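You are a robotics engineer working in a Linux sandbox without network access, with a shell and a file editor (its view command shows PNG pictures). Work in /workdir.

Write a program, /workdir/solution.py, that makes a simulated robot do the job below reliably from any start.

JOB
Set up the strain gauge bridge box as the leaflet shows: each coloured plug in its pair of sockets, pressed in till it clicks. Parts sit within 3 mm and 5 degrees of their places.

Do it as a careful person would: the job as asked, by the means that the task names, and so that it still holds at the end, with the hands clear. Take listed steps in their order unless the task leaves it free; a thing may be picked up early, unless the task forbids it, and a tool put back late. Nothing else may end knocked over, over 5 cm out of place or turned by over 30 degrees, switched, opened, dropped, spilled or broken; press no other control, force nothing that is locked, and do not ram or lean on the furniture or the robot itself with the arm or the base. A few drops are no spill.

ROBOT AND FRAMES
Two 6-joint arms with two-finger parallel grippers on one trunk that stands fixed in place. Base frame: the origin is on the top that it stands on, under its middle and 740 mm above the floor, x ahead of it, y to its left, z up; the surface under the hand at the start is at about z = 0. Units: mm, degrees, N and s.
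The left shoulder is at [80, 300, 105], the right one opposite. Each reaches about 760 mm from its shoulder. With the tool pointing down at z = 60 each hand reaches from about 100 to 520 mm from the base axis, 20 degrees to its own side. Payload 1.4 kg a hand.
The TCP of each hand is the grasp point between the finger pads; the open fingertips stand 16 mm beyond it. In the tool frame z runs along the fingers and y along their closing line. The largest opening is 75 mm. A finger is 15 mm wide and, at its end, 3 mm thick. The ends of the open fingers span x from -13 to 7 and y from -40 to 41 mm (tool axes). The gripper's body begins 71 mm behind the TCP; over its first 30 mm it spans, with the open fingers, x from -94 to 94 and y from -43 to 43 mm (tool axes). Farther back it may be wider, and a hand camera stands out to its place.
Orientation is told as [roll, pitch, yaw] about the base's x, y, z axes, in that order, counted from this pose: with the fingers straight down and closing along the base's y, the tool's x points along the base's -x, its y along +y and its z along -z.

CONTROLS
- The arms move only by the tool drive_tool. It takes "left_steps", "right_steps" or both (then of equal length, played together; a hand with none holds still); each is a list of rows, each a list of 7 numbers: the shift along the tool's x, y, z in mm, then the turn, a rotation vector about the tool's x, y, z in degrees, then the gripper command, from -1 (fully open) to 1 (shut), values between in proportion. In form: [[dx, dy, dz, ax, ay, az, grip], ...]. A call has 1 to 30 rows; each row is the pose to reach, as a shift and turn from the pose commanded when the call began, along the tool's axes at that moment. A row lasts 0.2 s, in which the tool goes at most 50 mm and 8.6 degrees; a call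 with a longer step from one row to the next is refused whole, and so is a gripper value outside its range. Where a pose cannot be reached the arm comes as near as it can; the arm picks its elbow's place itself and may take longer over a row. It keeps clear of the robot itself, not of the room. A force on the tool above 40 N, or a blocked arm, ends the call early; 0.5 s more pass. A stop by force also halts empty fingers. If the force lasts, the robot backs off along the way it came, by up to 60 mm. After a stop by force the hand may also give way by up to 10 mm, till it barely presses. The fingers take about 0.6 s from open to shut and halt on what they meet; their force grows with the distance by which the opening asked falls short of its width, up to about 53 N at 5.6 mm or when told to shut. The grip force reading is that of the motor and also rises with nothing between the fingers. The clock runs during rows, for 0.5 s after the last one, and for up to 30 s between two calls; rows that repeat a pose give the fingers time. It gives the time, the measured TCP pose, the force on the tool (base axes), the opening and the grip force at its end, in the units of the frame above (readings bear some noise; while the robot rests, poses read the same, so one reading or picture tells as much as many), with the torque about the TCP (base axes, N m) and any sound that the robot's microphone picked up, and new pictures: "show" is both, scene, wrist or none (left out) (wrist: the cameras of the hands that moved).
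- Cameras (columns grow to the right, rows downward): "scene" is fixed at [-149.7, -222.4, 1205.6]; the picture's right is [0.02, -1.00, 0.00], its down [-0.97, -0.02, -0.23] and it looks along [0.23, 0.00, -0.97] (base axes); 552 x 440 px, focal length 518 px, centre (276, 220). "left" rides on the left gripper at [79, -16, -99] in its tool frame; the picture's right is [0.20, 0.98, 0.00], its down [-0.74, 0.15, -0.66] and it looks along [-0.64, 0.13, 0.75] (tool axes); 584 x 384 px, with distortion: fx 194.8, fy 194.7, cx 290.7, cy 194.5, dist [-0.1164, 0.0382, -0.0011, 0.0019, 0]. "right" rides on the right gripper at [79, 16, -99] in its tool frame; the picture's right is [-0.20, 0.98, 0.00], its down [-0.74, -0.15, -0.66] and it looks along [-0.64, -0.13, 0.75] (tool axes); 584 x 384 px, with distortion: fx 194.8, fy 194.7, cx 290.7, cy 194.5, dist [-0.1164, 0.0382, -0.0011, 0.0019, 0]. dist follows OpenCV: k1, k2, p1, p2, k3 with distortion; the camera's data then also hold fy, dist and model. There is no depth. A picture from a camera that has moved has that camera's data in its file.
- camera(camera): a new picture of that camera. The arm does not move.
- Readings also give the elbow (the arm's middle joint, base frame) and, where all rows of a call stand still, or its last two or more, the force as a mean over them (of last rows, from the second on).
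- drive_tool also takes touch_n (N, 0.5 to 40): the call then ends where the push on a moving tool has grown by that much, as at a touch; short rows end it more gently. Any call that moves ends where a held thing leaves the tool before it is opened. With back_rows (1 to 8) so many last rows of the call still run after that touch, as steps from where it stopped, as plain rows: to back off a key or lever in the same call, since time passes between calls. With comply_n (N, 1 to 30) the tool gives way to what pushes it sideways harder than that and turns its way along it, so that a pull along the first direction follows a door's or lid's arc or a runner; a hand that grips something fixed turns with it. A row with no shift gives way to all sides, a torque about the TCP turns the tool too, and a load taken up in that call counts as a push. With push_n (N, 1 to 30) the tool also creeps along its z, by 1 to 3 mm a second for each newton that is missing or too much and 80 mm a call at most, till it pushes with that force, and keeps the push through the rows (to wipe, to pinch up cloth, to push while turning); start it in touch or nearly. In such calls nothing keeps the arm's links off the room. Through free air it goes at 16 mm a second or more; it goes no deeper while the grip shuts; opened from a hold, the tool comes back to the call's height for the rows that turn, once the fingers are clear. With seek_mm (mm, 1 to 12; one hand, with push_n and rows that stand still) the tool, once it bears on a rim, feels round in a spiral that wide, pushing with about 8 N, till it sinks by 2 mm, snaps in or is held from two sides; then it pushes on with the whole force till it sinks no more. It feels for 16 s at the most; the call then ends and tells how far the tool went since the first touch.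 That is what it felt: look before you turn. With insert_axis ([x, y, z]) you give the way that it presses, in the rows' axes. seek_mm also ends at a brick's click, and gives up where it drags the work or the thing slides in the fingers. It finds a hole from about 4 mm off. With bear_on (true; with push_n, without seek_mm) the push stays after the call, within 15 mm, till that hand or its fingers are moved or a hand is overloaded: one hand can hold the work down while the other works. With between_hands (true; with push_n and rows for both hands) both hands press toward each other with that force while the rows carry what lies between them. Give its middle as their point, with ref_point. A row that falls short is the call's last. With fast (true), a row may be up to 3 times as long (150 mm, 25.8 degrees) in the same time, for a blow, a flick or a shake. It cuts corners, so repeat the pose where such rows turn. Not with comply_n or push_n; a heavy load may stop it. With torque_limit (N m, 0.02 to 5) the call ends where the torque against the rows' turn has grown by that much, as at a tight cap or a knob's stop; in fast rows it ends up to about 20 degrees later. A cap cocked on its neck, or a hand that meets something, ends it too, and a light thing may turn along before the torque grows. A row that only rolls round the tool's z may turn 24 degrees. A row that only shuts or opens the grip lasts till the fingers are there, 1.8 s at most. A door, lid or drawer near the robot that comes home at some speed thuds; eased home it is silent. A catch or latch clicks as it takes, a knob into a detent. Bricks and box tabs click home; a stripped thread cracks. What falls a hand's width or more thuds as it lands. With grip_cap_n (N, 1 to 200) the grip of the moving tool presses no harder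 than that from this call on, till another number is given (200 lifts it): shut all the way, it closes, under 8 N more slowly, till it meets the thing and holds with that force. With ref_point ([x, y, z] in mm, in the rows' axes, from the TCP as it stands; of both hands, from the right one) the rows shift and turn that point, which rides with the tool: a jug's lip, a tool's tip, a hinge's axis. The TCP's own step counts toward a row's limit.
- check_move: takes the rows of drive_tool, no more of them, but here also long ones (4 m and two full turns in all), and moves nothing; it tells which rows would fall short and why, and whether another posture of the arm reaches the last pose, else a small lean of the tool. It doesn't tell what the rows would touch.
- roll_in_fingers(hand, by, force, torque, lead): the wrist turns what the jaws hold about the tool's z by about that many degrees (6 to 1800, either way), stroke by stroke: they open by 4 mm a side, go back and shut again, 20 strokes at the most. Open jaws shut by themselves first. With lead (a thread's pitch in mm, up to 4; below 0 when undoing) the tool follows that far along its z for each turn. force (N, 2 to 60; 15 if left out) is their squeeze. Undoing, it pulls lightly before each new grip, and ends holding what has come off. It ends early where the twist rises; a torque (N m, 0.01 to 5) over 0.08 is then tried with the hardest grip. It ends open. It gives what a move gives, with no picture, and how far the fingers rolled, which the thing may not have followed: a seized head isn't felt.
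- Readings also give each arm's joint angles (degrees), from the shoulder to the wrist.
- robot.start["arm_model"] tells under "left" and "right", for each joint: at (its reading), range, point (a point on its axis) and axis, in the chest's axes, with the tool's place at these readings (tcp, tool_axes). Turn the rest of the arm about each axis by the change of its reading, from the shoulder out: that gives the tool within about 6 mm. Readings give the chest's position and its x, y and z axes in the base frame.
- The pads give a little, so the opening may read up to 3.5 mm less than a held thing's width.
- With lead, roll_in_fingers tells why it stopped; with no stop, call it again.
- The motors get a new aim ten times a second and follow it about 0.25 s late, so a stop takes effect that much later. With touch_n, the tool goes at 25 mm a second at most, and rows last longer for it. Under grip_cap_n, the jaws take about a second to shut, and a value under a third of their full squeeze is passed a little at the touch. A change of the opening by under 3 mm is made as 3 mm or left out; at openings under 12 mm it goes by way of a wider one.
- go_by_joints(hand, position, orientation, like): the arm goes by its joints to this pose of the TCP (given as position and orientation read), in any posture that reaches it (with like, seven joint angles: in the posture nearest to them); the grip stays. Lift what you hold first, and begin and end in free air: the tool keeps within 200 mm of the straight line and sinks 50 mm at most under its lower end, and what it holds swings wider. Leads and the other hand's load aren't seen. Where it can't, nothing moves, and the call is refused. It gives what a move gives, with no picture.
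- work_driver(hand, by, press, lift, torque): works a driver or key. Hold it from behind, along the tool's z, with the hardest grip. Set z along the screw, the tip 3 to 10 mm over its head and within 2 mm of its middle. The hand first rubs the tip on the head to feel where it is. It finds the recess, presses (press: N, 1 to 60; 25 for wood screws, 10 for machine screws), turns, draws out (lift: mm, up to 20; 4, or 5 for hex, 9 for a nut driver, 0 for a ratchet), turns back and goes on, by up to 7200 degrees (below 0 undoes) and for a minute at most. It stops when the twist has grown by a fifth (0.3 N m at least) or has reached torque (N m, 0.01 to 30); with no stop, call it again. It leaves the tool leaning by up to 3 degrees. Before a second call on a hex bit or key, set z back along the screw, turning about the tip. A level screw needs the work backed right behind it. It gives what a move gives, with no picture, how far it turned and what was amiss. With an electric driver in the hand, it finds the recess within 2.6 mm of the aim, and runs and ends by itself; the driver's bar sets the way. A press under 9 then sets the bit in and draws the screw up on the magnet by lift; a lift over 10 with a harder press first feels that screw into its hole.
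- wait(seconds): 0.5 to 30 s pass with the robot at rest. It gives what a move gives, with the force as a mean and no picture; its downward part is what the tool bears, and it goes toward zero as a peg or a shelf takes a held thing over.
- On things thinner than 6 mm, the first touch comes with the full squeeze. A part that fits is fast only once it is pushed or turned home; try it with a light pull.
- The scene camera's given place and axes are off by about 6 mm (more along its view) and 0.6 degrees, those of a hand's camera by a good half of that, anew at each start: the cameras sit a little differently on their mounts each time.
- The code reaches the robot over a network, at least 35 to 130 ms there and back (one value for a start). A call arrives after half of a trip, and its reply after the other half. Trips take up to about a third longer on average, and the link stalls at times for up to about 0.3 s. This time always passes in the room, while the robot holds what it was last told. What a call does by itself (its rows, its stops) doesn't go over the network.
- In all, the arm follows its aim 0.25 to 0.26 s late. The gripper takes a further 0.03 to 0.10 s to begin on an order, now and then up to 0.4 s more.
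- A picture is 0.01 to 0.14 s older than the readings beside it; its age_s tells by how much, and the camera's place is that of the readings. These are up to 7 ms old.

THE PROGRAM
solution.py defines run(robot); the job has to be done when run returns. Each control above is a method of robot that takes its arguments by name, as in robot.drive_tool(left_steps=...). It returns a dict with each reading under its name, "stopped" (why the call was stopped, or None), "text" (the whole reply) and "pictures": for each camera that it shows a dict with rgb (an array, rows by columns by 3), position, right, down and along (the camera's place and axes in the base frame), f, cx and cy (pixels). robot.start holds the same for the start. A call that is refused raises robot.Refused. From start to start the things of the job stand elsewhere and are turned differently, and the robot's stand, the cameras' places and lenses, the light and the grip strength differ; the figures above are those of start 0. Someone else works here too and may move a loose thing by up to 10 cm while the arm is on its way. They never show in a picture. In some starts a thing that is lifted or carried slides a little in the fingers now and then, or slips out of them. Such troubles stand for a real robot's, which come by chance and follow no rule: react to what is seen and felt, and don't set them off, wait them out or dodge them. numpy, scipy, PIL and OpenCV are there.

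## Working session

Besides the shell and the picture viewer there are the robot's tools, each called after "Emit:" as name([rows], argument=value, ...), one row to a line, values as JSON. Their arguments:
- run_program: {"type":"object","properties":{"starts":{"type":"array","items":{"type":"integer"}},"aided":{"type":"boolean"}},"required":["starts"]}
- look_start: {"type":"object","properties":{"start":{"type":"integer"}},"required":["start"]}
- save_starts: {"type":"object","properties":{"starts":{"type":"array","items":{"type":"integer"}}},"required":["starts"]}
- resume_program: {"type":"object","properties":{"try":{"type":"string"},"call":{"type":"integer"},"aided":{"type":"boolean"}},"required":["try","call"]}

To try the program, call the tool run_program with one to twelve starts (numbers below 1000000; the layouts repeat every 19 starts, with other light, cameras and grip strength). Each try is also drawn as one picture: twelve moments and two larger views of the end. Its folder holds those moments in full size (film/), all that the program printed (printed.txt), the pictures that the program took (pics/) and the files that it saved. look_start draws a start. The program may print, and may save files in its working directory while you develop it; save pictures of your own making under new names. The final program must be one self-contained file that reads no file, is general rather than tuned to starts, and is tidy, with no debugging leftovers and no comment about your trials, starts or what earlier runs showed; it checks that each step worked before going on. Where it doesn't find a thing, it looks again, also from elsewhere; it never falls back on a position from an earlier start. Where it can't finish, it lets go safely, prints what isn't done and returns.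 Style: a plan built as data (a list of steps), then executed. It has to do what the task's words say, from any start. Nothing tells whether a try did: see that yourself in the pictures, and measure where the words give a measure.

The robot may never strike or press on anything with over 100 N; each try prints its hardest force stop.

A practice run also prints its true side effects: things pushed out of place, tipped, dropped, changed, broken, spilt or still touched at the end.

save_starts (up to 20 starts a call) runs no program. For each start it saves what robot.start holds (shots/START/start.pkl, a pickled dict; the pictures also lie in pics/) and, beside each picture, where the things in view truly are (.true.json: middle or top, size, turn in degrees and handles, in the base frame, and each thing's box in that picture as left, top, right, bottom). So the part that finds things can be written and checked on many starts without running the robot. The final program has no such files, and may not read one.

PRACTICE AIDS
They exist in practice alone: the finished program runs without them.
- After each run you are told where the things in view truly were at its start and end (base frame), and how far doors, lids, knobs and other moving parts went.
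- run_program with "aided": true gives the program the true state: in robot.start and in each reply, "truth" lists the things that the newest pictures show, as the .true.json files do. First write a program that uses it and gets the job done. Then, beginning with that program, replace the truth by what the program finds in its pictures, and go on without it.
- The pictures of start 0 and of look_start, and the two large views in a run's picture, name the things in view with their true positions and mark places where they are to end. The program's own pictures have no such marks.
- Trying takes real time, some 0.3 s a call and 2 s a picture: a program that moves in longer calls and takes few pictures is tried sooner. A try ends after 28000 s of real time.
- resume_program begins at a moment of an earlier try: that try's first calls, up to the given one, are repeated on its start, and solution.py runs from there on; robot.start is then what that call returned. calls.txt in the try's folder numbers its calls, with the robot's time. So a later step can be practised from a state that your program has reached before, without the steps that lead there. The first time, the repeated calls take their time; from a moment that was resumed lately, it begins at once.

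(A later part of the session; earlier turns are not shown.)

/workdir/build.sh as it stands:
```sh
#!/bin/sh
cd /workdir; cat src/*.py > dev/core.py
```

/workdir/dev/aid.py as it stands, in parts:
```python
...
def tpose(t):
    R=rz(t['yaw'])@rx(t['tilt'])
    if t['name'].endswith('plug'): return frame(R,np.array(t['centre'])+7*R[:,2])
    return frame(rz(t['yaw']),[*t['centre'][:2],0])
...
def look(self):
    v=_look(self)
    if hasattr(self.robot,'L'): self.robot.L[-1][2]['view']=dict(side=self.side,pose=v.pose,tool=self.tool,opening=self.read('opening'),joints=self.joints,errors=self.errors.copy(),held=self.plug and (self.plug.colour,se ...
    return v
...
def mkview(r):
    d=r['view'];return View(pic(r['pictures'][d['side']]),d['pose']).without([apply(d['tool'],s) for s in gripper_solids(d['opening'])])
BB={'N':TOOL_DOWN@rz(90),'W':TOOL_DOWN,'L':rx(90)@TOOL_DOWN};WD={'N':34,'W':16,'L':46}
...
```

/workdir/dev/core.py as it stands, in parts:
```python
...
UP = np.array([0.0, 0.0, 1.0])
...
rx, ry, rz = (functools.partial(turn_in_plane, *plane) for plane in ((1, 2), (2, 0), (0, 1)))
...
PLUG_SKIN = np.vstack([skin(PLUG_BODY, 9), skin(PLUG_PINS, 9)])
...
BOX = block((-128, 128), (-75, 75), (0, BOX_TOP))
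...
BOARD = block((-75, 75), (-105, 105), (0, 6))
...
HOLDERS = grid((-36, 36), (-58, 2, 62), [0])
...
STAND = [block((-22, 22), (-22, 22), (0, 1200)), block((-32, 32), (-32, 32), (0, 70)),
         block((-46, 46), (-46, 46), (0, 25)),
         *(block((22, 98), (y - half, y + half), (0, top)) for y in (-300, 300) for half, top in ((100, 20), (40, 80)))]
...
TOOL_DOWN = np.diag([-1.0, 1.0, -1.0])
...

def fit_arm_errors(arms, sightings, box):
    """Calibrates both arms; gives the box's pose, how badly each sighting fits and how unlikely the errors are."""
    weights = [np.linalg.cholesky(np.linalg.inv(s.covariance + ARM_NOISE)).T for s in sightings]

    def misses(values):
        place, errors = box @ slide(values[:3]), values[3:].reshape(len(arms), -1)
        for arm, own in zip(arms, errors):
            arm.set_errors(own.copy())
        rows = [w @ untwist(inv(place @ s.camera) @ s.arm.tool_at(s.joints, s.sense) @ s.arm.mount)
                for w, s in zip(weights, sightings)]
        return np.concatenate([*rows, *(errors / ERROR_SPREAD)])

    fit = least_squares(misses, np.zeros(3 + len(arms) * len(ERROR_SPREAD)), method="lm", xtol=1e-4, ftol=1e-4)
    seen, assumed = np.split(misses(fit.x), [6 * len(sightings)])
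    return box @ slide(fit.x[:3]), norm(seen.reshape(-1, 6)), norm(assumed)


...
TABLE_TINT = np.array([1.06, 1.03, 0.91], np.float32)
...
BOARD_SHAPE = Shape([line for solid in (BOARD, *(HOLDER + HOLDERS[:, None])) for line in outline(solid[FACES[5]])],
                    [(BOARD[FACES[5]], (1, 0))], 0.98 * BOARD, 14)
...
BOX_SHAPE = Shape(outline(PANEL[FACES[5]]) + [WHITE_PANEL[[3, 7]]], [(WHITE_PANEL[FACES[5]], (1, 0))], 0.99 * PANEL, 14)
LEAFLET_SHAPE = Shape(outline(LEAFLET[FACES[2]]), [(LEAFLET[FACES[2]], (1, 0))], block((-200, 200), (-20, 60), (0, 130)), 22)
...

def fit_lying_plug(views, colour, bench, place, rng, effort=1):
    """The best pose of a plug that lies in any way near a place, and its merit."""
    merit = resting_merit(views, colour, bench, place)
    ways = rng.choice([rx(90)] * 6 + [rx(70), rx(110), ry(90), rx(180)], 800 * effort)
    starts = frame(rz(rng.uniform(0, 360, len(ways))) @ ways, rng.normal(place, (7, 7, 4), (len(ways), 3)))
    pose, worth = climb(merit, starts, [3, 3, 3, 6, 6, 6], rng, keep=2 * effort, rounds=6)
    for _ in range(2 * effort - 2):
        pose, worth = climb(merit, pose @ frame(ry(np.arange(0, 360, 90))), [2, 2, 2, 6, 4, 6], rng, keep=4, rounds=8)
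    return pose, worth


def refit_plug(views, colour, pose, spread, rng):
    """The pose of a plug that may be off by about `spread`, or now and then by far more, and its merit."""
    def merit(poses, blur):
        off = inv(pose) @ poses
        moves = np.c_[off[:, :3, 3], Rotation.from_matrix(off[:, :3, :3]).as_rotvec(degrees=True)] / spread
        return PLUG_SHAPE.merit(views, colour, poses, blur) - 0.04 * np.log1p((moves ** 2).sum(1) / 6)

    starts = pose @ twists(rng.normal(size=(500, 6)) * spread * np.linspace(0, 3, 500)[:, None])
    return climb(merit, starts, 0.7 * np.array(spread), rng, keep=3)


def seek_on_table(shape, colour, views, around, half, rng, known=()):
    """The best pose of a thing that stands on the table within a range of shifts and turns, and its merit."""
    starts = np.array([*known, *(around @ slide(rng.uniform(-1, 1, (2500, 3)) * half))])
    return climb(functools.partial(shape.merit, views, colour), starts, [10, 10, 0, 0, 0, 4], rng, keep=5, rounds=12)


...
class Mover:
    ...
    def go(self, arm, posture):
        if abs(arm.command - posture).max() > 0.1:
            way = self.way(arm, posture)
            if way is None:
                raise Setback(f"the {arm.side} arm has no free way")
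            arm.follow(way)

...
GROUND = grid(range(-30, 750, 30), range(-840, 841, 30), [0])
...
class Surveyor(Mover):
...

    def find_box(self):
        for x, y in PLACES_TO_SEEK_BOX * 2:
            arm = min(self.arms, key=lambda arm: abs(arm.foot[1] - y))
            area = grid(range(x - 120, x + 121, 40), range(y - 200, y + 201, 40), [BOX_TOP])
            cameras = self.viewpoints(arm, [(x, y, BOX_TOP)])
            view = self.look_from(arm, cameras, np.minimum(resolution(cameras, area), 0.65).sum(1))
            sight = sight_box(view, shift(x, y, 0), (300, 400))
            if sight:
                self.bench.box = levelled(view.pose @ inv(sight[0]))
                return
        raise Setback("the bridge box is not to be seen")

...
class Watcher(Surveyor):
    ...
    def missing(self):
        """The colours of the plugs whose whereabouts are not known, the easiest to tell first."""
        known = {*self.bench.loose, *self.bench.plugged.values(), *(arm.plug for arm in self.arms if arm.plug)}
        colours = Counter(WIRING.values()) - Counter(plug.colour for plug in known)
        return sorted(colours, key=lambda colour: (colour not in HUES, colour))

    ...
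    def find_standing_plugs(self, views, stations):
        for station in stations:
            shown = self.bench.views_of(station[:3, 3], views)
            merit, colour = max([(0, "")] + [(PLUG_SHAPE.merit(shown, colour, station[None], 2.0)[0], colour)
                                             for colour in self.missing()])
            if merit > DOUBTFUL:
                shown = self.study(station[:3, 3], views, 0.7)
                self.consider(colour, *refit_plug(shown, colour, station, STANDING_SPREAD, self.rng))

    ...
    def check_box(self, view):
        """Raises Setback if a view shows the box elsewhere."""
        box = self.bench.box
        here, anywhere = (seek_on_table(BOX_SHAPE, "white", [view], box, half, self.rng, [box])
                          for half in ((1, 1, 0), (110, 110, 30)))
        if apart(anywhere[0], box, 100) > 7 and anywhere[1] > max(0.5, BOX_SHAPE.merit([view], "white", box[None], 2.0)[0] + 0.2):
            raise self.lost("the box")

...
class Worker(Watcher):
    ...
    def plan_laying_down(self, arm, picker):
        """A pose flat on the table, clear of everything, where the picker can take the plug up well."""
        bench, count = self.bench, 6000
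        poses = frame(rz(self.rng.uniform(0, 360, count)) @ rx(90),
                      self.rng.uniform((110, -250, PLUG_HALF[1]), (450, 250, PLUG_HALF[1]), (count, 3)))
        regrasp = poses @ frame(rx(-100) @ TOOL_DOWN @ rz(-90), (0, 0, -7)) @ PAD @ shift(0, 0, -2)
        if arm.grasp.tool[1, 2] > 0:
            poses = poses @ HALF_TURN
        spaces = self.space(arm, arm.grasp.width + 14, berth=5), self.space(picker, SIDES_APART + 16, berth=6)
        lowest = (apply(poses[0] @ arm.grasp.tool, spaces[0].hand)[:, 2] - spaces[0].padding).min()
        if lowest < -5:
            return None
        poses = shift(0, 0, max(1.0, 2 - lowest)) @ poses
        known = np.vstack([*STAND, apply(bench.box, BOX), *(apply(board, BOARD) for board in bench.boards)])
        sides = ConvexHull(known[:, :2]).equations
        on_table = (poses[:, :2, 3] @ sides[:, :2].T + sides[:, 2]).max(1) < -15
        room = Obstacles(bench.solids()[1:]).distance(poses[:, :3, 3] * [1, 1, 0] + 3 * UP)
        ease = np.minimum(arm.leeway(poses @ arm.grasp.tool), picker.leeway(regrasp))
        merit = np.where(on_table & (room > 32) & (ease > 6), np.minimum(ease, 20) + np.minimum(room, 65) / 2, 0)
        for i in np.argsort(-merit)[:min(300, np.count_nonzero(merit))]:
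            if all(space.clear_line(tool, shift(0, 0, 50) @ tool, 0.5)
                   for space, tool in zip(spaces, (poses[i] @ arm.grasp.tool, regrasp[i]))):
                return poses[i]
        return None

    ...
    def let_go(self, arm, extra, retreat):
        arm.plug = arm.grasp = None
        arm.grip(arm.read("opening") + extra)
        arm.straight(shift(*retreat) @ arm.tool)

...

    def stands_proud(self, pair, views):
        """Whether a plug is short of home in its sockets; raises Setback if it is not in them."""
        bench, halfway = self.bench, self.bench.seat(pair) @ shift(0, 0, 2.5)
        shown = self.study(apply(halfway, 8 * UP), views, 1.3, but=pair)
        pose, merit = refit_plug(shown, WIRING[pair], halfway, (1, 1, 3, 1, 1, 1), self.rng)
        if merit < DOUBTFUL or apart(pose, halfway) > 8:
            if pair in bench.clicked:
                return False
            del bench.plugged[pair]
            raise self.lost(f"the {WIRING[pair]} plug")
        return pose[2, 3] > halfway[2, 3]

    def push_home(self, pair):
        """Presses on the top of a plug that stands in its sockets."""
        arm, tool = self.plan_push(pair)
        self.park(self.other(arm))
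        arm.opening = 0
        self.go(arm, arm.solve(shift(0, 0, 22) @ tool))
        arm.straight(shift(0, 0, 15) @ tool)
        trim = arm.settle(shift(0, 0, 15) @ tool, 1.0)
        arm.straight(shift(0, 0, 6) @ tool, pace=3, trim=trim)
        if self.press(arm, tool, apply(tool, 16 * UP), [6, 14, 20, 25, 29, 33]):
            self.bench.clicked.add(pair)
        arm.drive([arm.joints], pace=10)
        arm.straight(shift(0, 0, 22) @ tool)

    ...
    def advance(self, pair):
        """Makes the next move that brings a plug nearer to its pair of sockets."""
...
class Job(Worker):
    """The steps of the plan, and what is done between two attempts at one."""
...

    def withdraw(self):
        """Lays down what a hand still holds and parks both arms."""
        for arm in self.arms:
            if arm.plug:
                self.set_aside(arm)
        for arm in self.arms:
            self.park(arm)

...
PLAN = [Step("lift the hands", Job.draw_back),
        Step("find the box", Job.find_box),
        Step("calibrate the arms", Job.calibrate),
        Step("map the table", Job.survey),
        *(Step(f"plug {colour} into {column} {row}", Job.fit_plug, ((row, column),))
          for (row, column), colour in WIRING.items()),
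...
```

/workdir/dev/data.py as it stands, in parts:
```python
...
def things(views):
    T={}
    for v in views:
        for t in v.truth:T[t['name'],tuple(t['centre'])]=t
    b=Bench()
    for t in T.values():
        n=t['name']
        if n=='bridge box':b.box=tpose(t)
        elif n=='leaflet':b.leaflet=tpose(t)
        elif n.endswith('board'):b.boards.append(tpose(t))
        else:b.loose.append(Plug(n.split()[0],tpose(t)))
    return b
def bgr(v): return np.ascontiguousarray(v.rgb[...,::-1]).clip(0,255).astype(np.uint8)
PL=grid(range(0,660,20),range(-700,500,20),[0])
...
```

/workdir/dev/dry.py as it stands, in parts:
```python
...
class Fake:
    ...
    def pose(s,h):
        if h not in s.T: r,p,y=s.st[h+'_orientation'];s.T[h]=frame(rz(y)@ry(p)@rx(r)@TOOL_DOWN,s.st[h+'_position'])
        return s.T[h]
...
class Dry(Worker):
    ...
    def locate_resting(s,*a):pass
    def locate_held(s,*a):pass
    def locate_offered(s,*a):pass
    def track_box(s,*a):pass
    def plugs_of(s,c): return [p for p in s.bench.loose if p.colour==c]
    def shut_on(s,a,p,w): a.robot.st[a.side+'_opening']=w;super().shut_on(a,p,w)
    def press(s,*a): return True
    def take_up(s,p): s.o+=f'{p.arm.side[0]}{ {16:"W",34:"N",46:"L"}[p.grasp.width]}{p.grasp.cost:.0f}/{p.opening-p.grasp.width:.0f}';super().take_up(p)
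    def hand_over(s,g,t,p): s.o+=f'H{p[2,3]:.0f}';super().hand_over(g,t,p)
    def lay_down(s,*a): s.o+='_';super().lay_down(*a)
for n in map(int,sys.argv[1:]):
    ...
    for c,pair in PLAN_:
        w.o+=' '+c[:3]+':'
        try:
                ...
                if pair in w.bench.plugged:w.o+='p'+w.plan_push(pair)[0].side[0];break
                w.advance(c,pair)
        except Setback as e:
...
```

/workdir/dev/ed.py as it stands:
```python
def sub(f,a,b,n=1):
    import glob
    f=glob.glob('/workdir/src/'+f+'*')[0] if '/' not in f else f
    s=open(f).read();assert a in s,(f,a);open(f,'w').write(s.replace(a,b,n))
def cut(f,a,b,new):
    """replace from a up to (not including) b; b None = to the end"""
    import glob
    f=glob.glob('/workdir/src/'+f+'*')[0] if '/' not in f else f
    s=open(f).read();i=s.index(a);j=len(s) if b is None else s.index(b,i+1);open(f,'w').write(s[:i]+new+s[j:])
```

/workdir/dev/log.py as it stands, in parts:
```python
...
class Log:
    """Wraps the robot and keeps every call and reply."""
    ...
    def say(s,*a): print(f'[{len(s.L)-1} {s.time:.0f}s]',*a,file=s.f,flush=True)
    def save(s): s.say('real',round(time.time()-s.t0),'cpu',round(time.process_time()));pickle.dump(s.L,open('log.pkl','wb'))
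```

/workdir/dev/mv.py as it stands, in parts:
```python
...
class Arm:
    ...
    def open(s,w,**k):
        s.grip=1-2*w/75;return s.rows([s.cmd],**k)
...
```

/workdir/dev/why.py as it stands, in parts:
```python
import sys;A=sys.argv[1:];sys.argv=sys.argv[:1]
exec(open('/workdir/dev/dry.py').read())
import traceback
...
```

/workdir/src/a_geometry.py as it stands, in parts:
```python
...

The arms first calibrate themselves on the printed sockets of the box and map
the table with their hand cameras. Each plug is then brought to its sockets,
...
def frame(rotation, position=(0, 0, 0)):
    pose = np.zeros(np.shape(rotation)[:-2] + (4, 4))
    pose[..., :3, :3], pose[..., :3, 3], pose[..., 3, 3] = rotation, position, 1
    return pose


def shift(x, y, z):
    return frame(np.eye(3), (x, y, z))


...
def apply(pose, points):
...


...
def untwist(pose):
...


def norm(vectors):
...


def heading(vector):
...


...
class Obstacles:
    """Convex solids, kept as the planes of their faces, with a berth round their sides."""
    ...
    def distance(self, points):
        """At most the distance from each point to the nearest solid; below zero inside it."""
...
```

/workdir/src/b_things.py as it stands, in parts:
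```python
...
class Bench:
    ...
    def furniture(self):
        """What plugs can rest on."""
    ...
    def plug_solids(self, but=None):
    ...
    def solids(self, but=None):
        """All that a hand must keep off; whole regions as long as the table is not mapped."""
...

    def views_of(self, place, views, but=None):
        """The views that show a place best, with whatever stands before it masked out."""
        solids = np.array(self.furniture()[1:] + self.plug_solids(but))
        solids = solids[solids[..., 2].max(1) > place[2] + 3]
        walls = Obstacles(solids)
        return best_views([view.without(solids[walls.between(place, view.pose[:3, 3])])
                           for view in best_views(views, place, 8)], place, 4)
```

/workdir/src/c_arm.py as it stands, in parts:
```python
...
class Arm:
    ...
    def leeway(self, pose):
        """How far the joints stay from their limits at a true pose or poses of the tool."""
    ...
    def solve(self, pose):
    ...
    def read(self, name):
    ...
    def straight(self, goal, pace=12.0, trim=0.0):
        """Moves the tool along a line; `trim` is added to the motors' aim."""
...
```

```bash
cd /workdir && cat > /tmp/e.py <<'E'
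from ed import *
sub('k_','''        known = np.vstack([*STAND, apply(bench.box, BOX), *(apply(board, BOARD) for board in bench.boards)])
        sides = ConvexHull(known[:, :2]).equations
        on_table = (poses[:, :2, 3] @ sides[:, :2].T + sides[:, 2]).max(1) < -15
        room = Obstacles(bench.solids()[1:]).distance(poses[:, :3, 3] * [1, 1, 0] + 3 * UP)
''','''        room = self.bench.room_at(poses[:, :3, 3])
''')
sub('k_','on_table & (room','(room')
sub('k_','bench, count = self.bench, 6000','count = 6000')
sub('b_','''    def views_of''','''    def room_at(self, places):
        """How much bare table there is round places; none where the table may end."""
        known = np.vstack([*STAND, apply(self.box, BOX), *(apply(board, BOARD) for board in self.boards)])
        sides = ConvexHull(known[:, :2]).equations
        on_table = (places[:, :2] @ sides[:, :2].T + sides[:, 2]).max(1) < -15
        things = Obstacles(self.furniture()[1:] + STAND + self.plug_solids())
        return on_table * things.distance(places * [1, 1, 0] + 3 * UP)

    def views_of''')
sub('l_','''    def withdraw''','''    def set_aside(self, arm):
        """Lets go of the plug just above the barest part of the table."""
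        tools = frame(rz(heading(GROUND - arm.foot)) @ TOOL_DOWN, GROUND)
        tools[:, 2, 3] = 3 + max(16, apply(inv(arm.grasp.tool), PLUG_SKIN)[:, 2].max())
        tool = tools[np.argmax(self.bench.room_at(GROUND) * (arm.leeway(tools) > 8) * (norm(GROUND - arm.foot) > 150))]
        self.go(arm, arm.solve(shift(0, 0, 60) @ tool))
        arm.straight(tool, pace=10)
        self.let_go(arm, 14, 60 * UP)

    def withdraw''')
sub('/workdir/dev/aid.py',"d['pose'])","d['pose'],d.get('tc',180*TABLE_TINT))")
sub('/workdir/dev/aid.py',"joints=self.joints,","joints=self.joints,creep=0,")
sub('/workdir/dev/lay.py',"    return b\n","    b.boards.sort(key=lambda B:(inv(b.box)@B)[0,3]);b.holders=[B@shift(*h) for B in b.boards for h in HOLDERS][:-1];b.mapped=True\n    return b\n")
sub('/workdir/dev/data.py',"    return b\n","    if b.box is not None:b.boards.sort(key=lambda B:(inv(b.box)@B)[0,3])\n    b.holders=[B@shift(*h) for B in b.boards for h in HOLDERS][:-1];b.mapped=True\n    return b\n")
E
./py /tmp/e.py; cat > dev/t2.py <<'E'
"""The real program, with a log and a trace that compares with the truth where there is one."""
from aid import *
import traceback
R1=lambda a:np.round(a,1)
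def run(robot,steps=None):
    r=Log(robot);T={};J=[];core.print=lambda *a:r.say('PRINT',*a)
    def truth(name,p):
        for x in r.L[:-60:-1]:
            c=[t for t in x[2].get('truth',[]) if name in t['name'] and norm(np.subtract(t['centre'],p[:3,3])[:2])<60] if x[0]=='camera' else []
            if c: return min(c,key=lambda t:norm(np.subtract(t['centre'],p[:3,3])))
    def err(colour,p):
        t=truth(colour,p)
        if t is None: return 'no truth' if r.truth else ''
        return f"err {R1(apply(inv(p),t['centre'])+7*UP)} tilt {np.degrees(np.arccos(p[2,2].clip(-1,1)))-t['tilt']:.0f} yaw {(heading(p[:,0])-t['yaw']+90)%180-90:.0f}"
    def ferr(name,p):
        t=truth(name,p);return t and R1(untwist(inv(tpose(t))@p)[[0,1,5]])
    def wrap(name,tag=None,before=None,after=None,owner=Job):
        f=getattr(owner,name)
        def g(*a,**k):
            old=r.tag;r.tag=tag or old
            if before: r.say(name,*before(*a,**k))
            try:x=f(*a,**k)
            finally:r.tag=old
            if after: after(x,*a,**k)
            return x
        setattr(owner,name,g)
    def noted(v,s,a,**k):
        b=s.bench;x=r.L[-1][2];x['view']['tc']=v.table_colour
        x['note']=dict(box=b.box,tools={a.side:(a.tool,a.read('opening')) for a in s.arms},plugged={p:x.colour for p,x in b.plugged.items()},bench=copy.deepcopy(b),
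                       held={a.side:(a.plug.colour,a.held_pose) for a in s.arms if a.plug})
    wrap('look',after=noted)
    wrap('find_box','find');wrap('calibrate','cal');wrap('study','study')
    wrap('fit_arm_errors',after=lambda x,*a:r.say('fit',R1(x[1].max()),R1(x[2])),owner=core)
    wrap('survey','survey',lambda s:(),lambda x,s:r.say('surveyed',len(s.bench.loose),s.missing()))
    wrap('seek_on_table',after=lambda x,sh,c,V,ar,half,*a:half[0]>5 and r.say('  seek',c,'%.2f'%x[1],ferr({BOX_SHAPE:'box',BOARD_SHAPE:'board',LEAFLET_SHAPE:'leaflet'}[sh],x[0])),owner=core)
    wrap('consider',None,lambda s,c,p,m:(c,'%.2f'%m,p[:3,3].round(),err(c,p)))
    wrap('refit_plug',after=lambda x,V,c,p,*a:r.tag!='survey' and r.say('  refit',r.tag,'%.2f'%x[1],R1(untwist(inv(p)@x[0])),err(c,x[0])),owner=core)
    wrap('fit_lying_plug',after=lambda x,V,c,*a,**k:r.tag!='survey' and r.say('  wide','%.2f'%x[1],err(c,x[0])),owner=core)
    wrap('take_up','pick',lambda s,p:(p.plug.colour,p.arm.side,p.grasp.width,round(p.grasp.cost,1),p.opening,p.plug.pose[:3,3].round()))
    wrap('shut_on',after=lambda x,s,a,*k:r.say('  opening',a.read('opening')))
    wrap('hand_over','hand',lambda s,g,t,p:(g.side,p[:3,3].round(),t.cost))
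    wrap('lay_down','lay',lambda s,a,p:(a.side,p[:3,3].round()))
    wrap('plug_in','plug',lambda s,a,p,o,h:(a.side,p,R1(untwist(o)[3:]),h,R1(untwist(a.grasp.tool)[:3])))
    wrap('push_home','push',lambda s,p:(p,));wrap('locate_held','held');wrap('stands_proud','proud')
    wrap('press',after=lambda c,s,a,seated,pt,F:r.say('  press',F,c,R1(s.bench.box[:3,:3].T@(a.tool-seated)[:3,3])))
    f=Job.track_box
    def tb(s,v,pair): b=s.bench.box;f(s,v,pair);r.say('  box',R1((inv(b)@s.bench.box)[:2,3]),ferr('box',s.bench.box))
    Job.track_box=tb
    if steps: core.PLAN=[core.PLAN[i] for i in steps]
    try: core.run(r)
    except Exception: r.say(traceback.format_exc())
    r.save()
E
cat > solution.py <<'E'
import sys;sys.path.insert(0,'/workdir/dev')
from t2 import run
E
./build.sh; python3 - <<'E'
import re
s=open('/workdir/dev/dry.py').read()
s=s.replace("def locate_offered(s,*a):pass","def locate_offered(s,g,t):return g.held_pose\n    def check_box(s,*a):pass").replace("w.advance(c,pair)","w.advance(pair)").replace("    def plugs_of(s,c): return [p for p in s.bench.loose if p.colour==c]\n","").replace("w.o+=' '+c[:3]+':'","w.o+=' '+c[:3]+':';w.tried=[]")
open('/workdir/dev/dry.py','w').write(s)
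E
(./py dev/dry.py 0 1 2 3 4 5 6 7 8 9 > /tmp/o0 2>&1 &  sleep 1; ./py dev/dry.py 10 11 12 13 14 15 16 17 18 2>&1 | tail -12; wait; tail -12 /tmp/o0) | cut -c1-330
```

```text
10 414s cpu16  bla:lW0/16pr blu:rW0/16pr yel:rN5/16_lN0/16H154pr whi:lN2/16H131pr bla:rN3/16H159pr gre:rN6/16H128pr red:rW0/16pr ora:rW2/16pr bla:rN1/9_lN0/16H131pr red:rN1/16H123pr whi:rN4/16H120pr
11 445s cpu11  bla:rN0/16H159pr blu:rW0/16pr yel:lN1/16_lN0/16H131pr whi:lN2/16H124pr bla:rW0/16pr gre:lN0/16H131pr red:rW0/16pr ora:rW0/16pr bla:rN1/16_rN0/16H175pr red:rN1/16_lN0/16H124pr whi:rN0/16_lN1/16H154pr
12 468s cpu13  bla:rW0/16pr blu:rW2/16pr yel:lN0/16H205pr whi:rN0/16_lN0/16H205pr bla:rN0/16H175pr gre:lN0/16H205pr red:rW4/16pr ora:rW0/16pr bla:lN2/16_lN0/16H205pr red:rN1/16_lN0/16H205pr whi:rN1/16_lN0/16H205pr
13 374s cpu5  bla:lW0/16pl blu:rW0/16pr yel:rN1/16H159pr whi:rN0/16H162pr bla:rN1/16H128pl gre:lN2/16H154pr red:rW0/16pr ora:lW2/16pr bla:rN2/16H128pl red:rN1/16H162pr whi:lN0/16H125pr
14 429s cpu9  bla:rW0/16pr blu:rW0/16pr yel:lN1/16H148pr whi:rN0/16_lN0/16H131pr bla:lN1/16H148pr gre:rN0/16H175pr red:rW0/16pr ora:rW1/16pr bla:rN6/12H121pr red:rN1/16H128pr whi:rN2/16_lN0/16H131pr
15 399s cpu9  bla:lW0/16pr blu:rW0/16pr yel:lN0/16H154pr whi:rN0/16_lN0/16H154pr bla:lN1/16H148pr gre:rN0/16H162pr red:rW0/16pr ora:rW2/16pr bla:rN1/16H128pr red:rN0/16H123pr whi:lN1/12_lN0/16H124pr
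16 381s cpu8  bla:lW0/16pl blu:rW0/16pr yel:lL13/7H141pr whi:rN0/16H162pr bla:rN0/16H162pl gre:lN1/16H154pr red:rN0/16H162pr ora:lW1/16pr bla:lN2/16H152pl red:rW0/16pr whi:lN1/16H131pr
17 436s cpu11  bla:rN0/16H162pr blu:rW0/16pr yel:rN1/16_lN0/16H131pr whi:lN0/16H131pr bla:rW0/16pr gre:lN2/16H160pr red:rW0/16pr ora:rW1/16pr bla:rN1/16H121pr red:rN1/16H128pr whi:rN0/16_lN0/16H124pr
18 473s cpu18  bla:lN0/16H131pr blu:rW0/16pr yel:rN0/16_lN0/16H131pr whi:lN1/16H148pr bla:rW0/16pr gre:rN1/12_lN0/16H131pr red:rW0/16pr ora:rW0/16pr bla:rN1/16_rN0/16H175pr red:rN7/16_lN0/16H124pr whi:rN2/16_lN0/16H124pr
0 461s cpu17  bla:rW0/16pr blu:rW0/16pr yel:rL9/16_lN0/16H124pr whi:lN3/12H152pr bla:lN1/16H128pr gre:lN1/16H128pr red:rW0/16pr ora:rW0/16pr bla:rN2/16H125pr red:rN0/16_lN0/16H124pr whi:rN0/16_lN0/16H124pr
1 438s cpu11  bla:rW0/16pr blu:rW2/16pr yel:lN0/16H205pr whi:lN1/16H171pr bla:rN4/9H184pr gre:rN4/9H148pr red:rW4/16pr ora:rW0/16pr bla:rN1/16H156pr red:rL12/16_lN0/16H205pr whi:rN2/16_lN0/16H205pr
2 411s cpu13  bla:lN0/16H154pr blu:rW0/16pr yel:lN2/16_lN0/16H154pr whi:lN1/16H131pr bla:lW0/16pr gre:lN0/16H154pr red:rW0/16pr ora:rW2/16pr bla:rN3/9H175pr red:rN0/16H175pr whi:rL9/16_lN0/16H124pr
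3 430s cpu18  bla:rN0/16H159pr blu:rW0/16pr yel:lN1/16H148pr whi:lN0/16H131pr bla:rW0/16pr gre:rN1/16H162pr red:rW0/16pr ora:rW0/16pr bla:rN2/16H121pr red:rN3/7_lN0/16H124pr whi:rL9/16_lN0/16H124pr
4 400s cpu7  bla:lW0/16pr blu:rW0/16pr yel:rN1/16H120pr whi:lN1/12H131pr bla:lN1/16H131pr gre:lN0/16H154pr red:rW0/16pr ora:rW2/16pr bla:rN2/12H131pr red:rN2/16_rN1/16H162pr whi:rN2/16H129pr
5 423s cpu17  bla:rW0/16pr blu:rW0/16pr yel:lN1/16H148pr whi:lN2/16H148pr bla:rN0/16H120pr gre:lN1/16_lN0/16H131pr red:rW0/16pr ora:rW0/16pr bla:lN1/16H154pr red:lL9/16_lN0/16H124pr whi:rN1/16_lN0/16H131pr
6 410s cpu12  bla:lW0/16pr blu:rW0/16pr yel:lN0/16H131pr whi:rN0/16H159pr bla:rN1/16H128pr gre:rN3/12H123pr red:rN0/16H159pr ora:rW2/16pr bla:lN1/16_rN0/16H159pr red:rW0/16pr whi:rN5/9H156pr
7 436s cpu17  bla:rW0/16pr blu:rW0/16pr yel:lN0/16H131pr whi:rN1/16_lN0/16H131pr bla:rN1/16H129pr gre:lN1/16_lN0/16H131pr red:rW0/16pr ora:rW0/16pr bla:rN0/12H120pr red:rN0/16_lN0/16H131pr whi:lN3/12_lN0/16H124pr
8 428s cpu17  bla:lW0/16pr blu:rW0/16pr yel:rN1/16H120pr whi:rN1/16_lN0/16H154pr bla:rN4/12H162pr gre:rN0/16H162pr red:rW0/16pr ora:rW3/16pr bla:rN6/12H121pr red:rN4/12H162pr whi:rN2/12_lN0/16H131pr
9 402s cpu16  bla:lN0/16H154pr blu:rW0/16pr yel:lN0/16H154pr whi:rN1/16_lN1/16H148pr bla:lW0/16pr gre:rN10/9H120pr red:rW0/16pr ora:rW2/16pr bla:rN6/12H128pr red:rN0/16H162pr whi:rN6/9H125pr
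```

```bash
cd /workdir; wc -l src/*.py dev/*.py; cat solution.py
```

```text
   142 src/a_geometry.py
    94 src/b_things.py
   273 src/c_arm.py
    81 src/d_view.py
   135 src/e_sockets.py
   148 src/f_shapes.py
    72 src/g_plugs.py
   134 src/h_space.py
    49 src/i_mover.py
   286 src/j_watcher.py
   304 src/k_worker.py
    92 src/l_job.py
    34 dev/aid.py
    77 dev/box.py
    32 dev/cal0.py
    11 dev/cal1.py
    17 dev/cam.py
  1810 dev/core.py
    49 dev/data.py
    42 dev/dry.py
     9 dev/ed.py
    56 dev/kin.py
    32 dev/lay.py
    16 dev/log.py
    13 dev/mont.py
    32 dev/mv.py
    79 dev/t1.py
    52 dev/t2.py
    16 dev/why.py
  4187 total
import sys;sys.path.insert(0,'/workdir/dev')
from t2 import run
```

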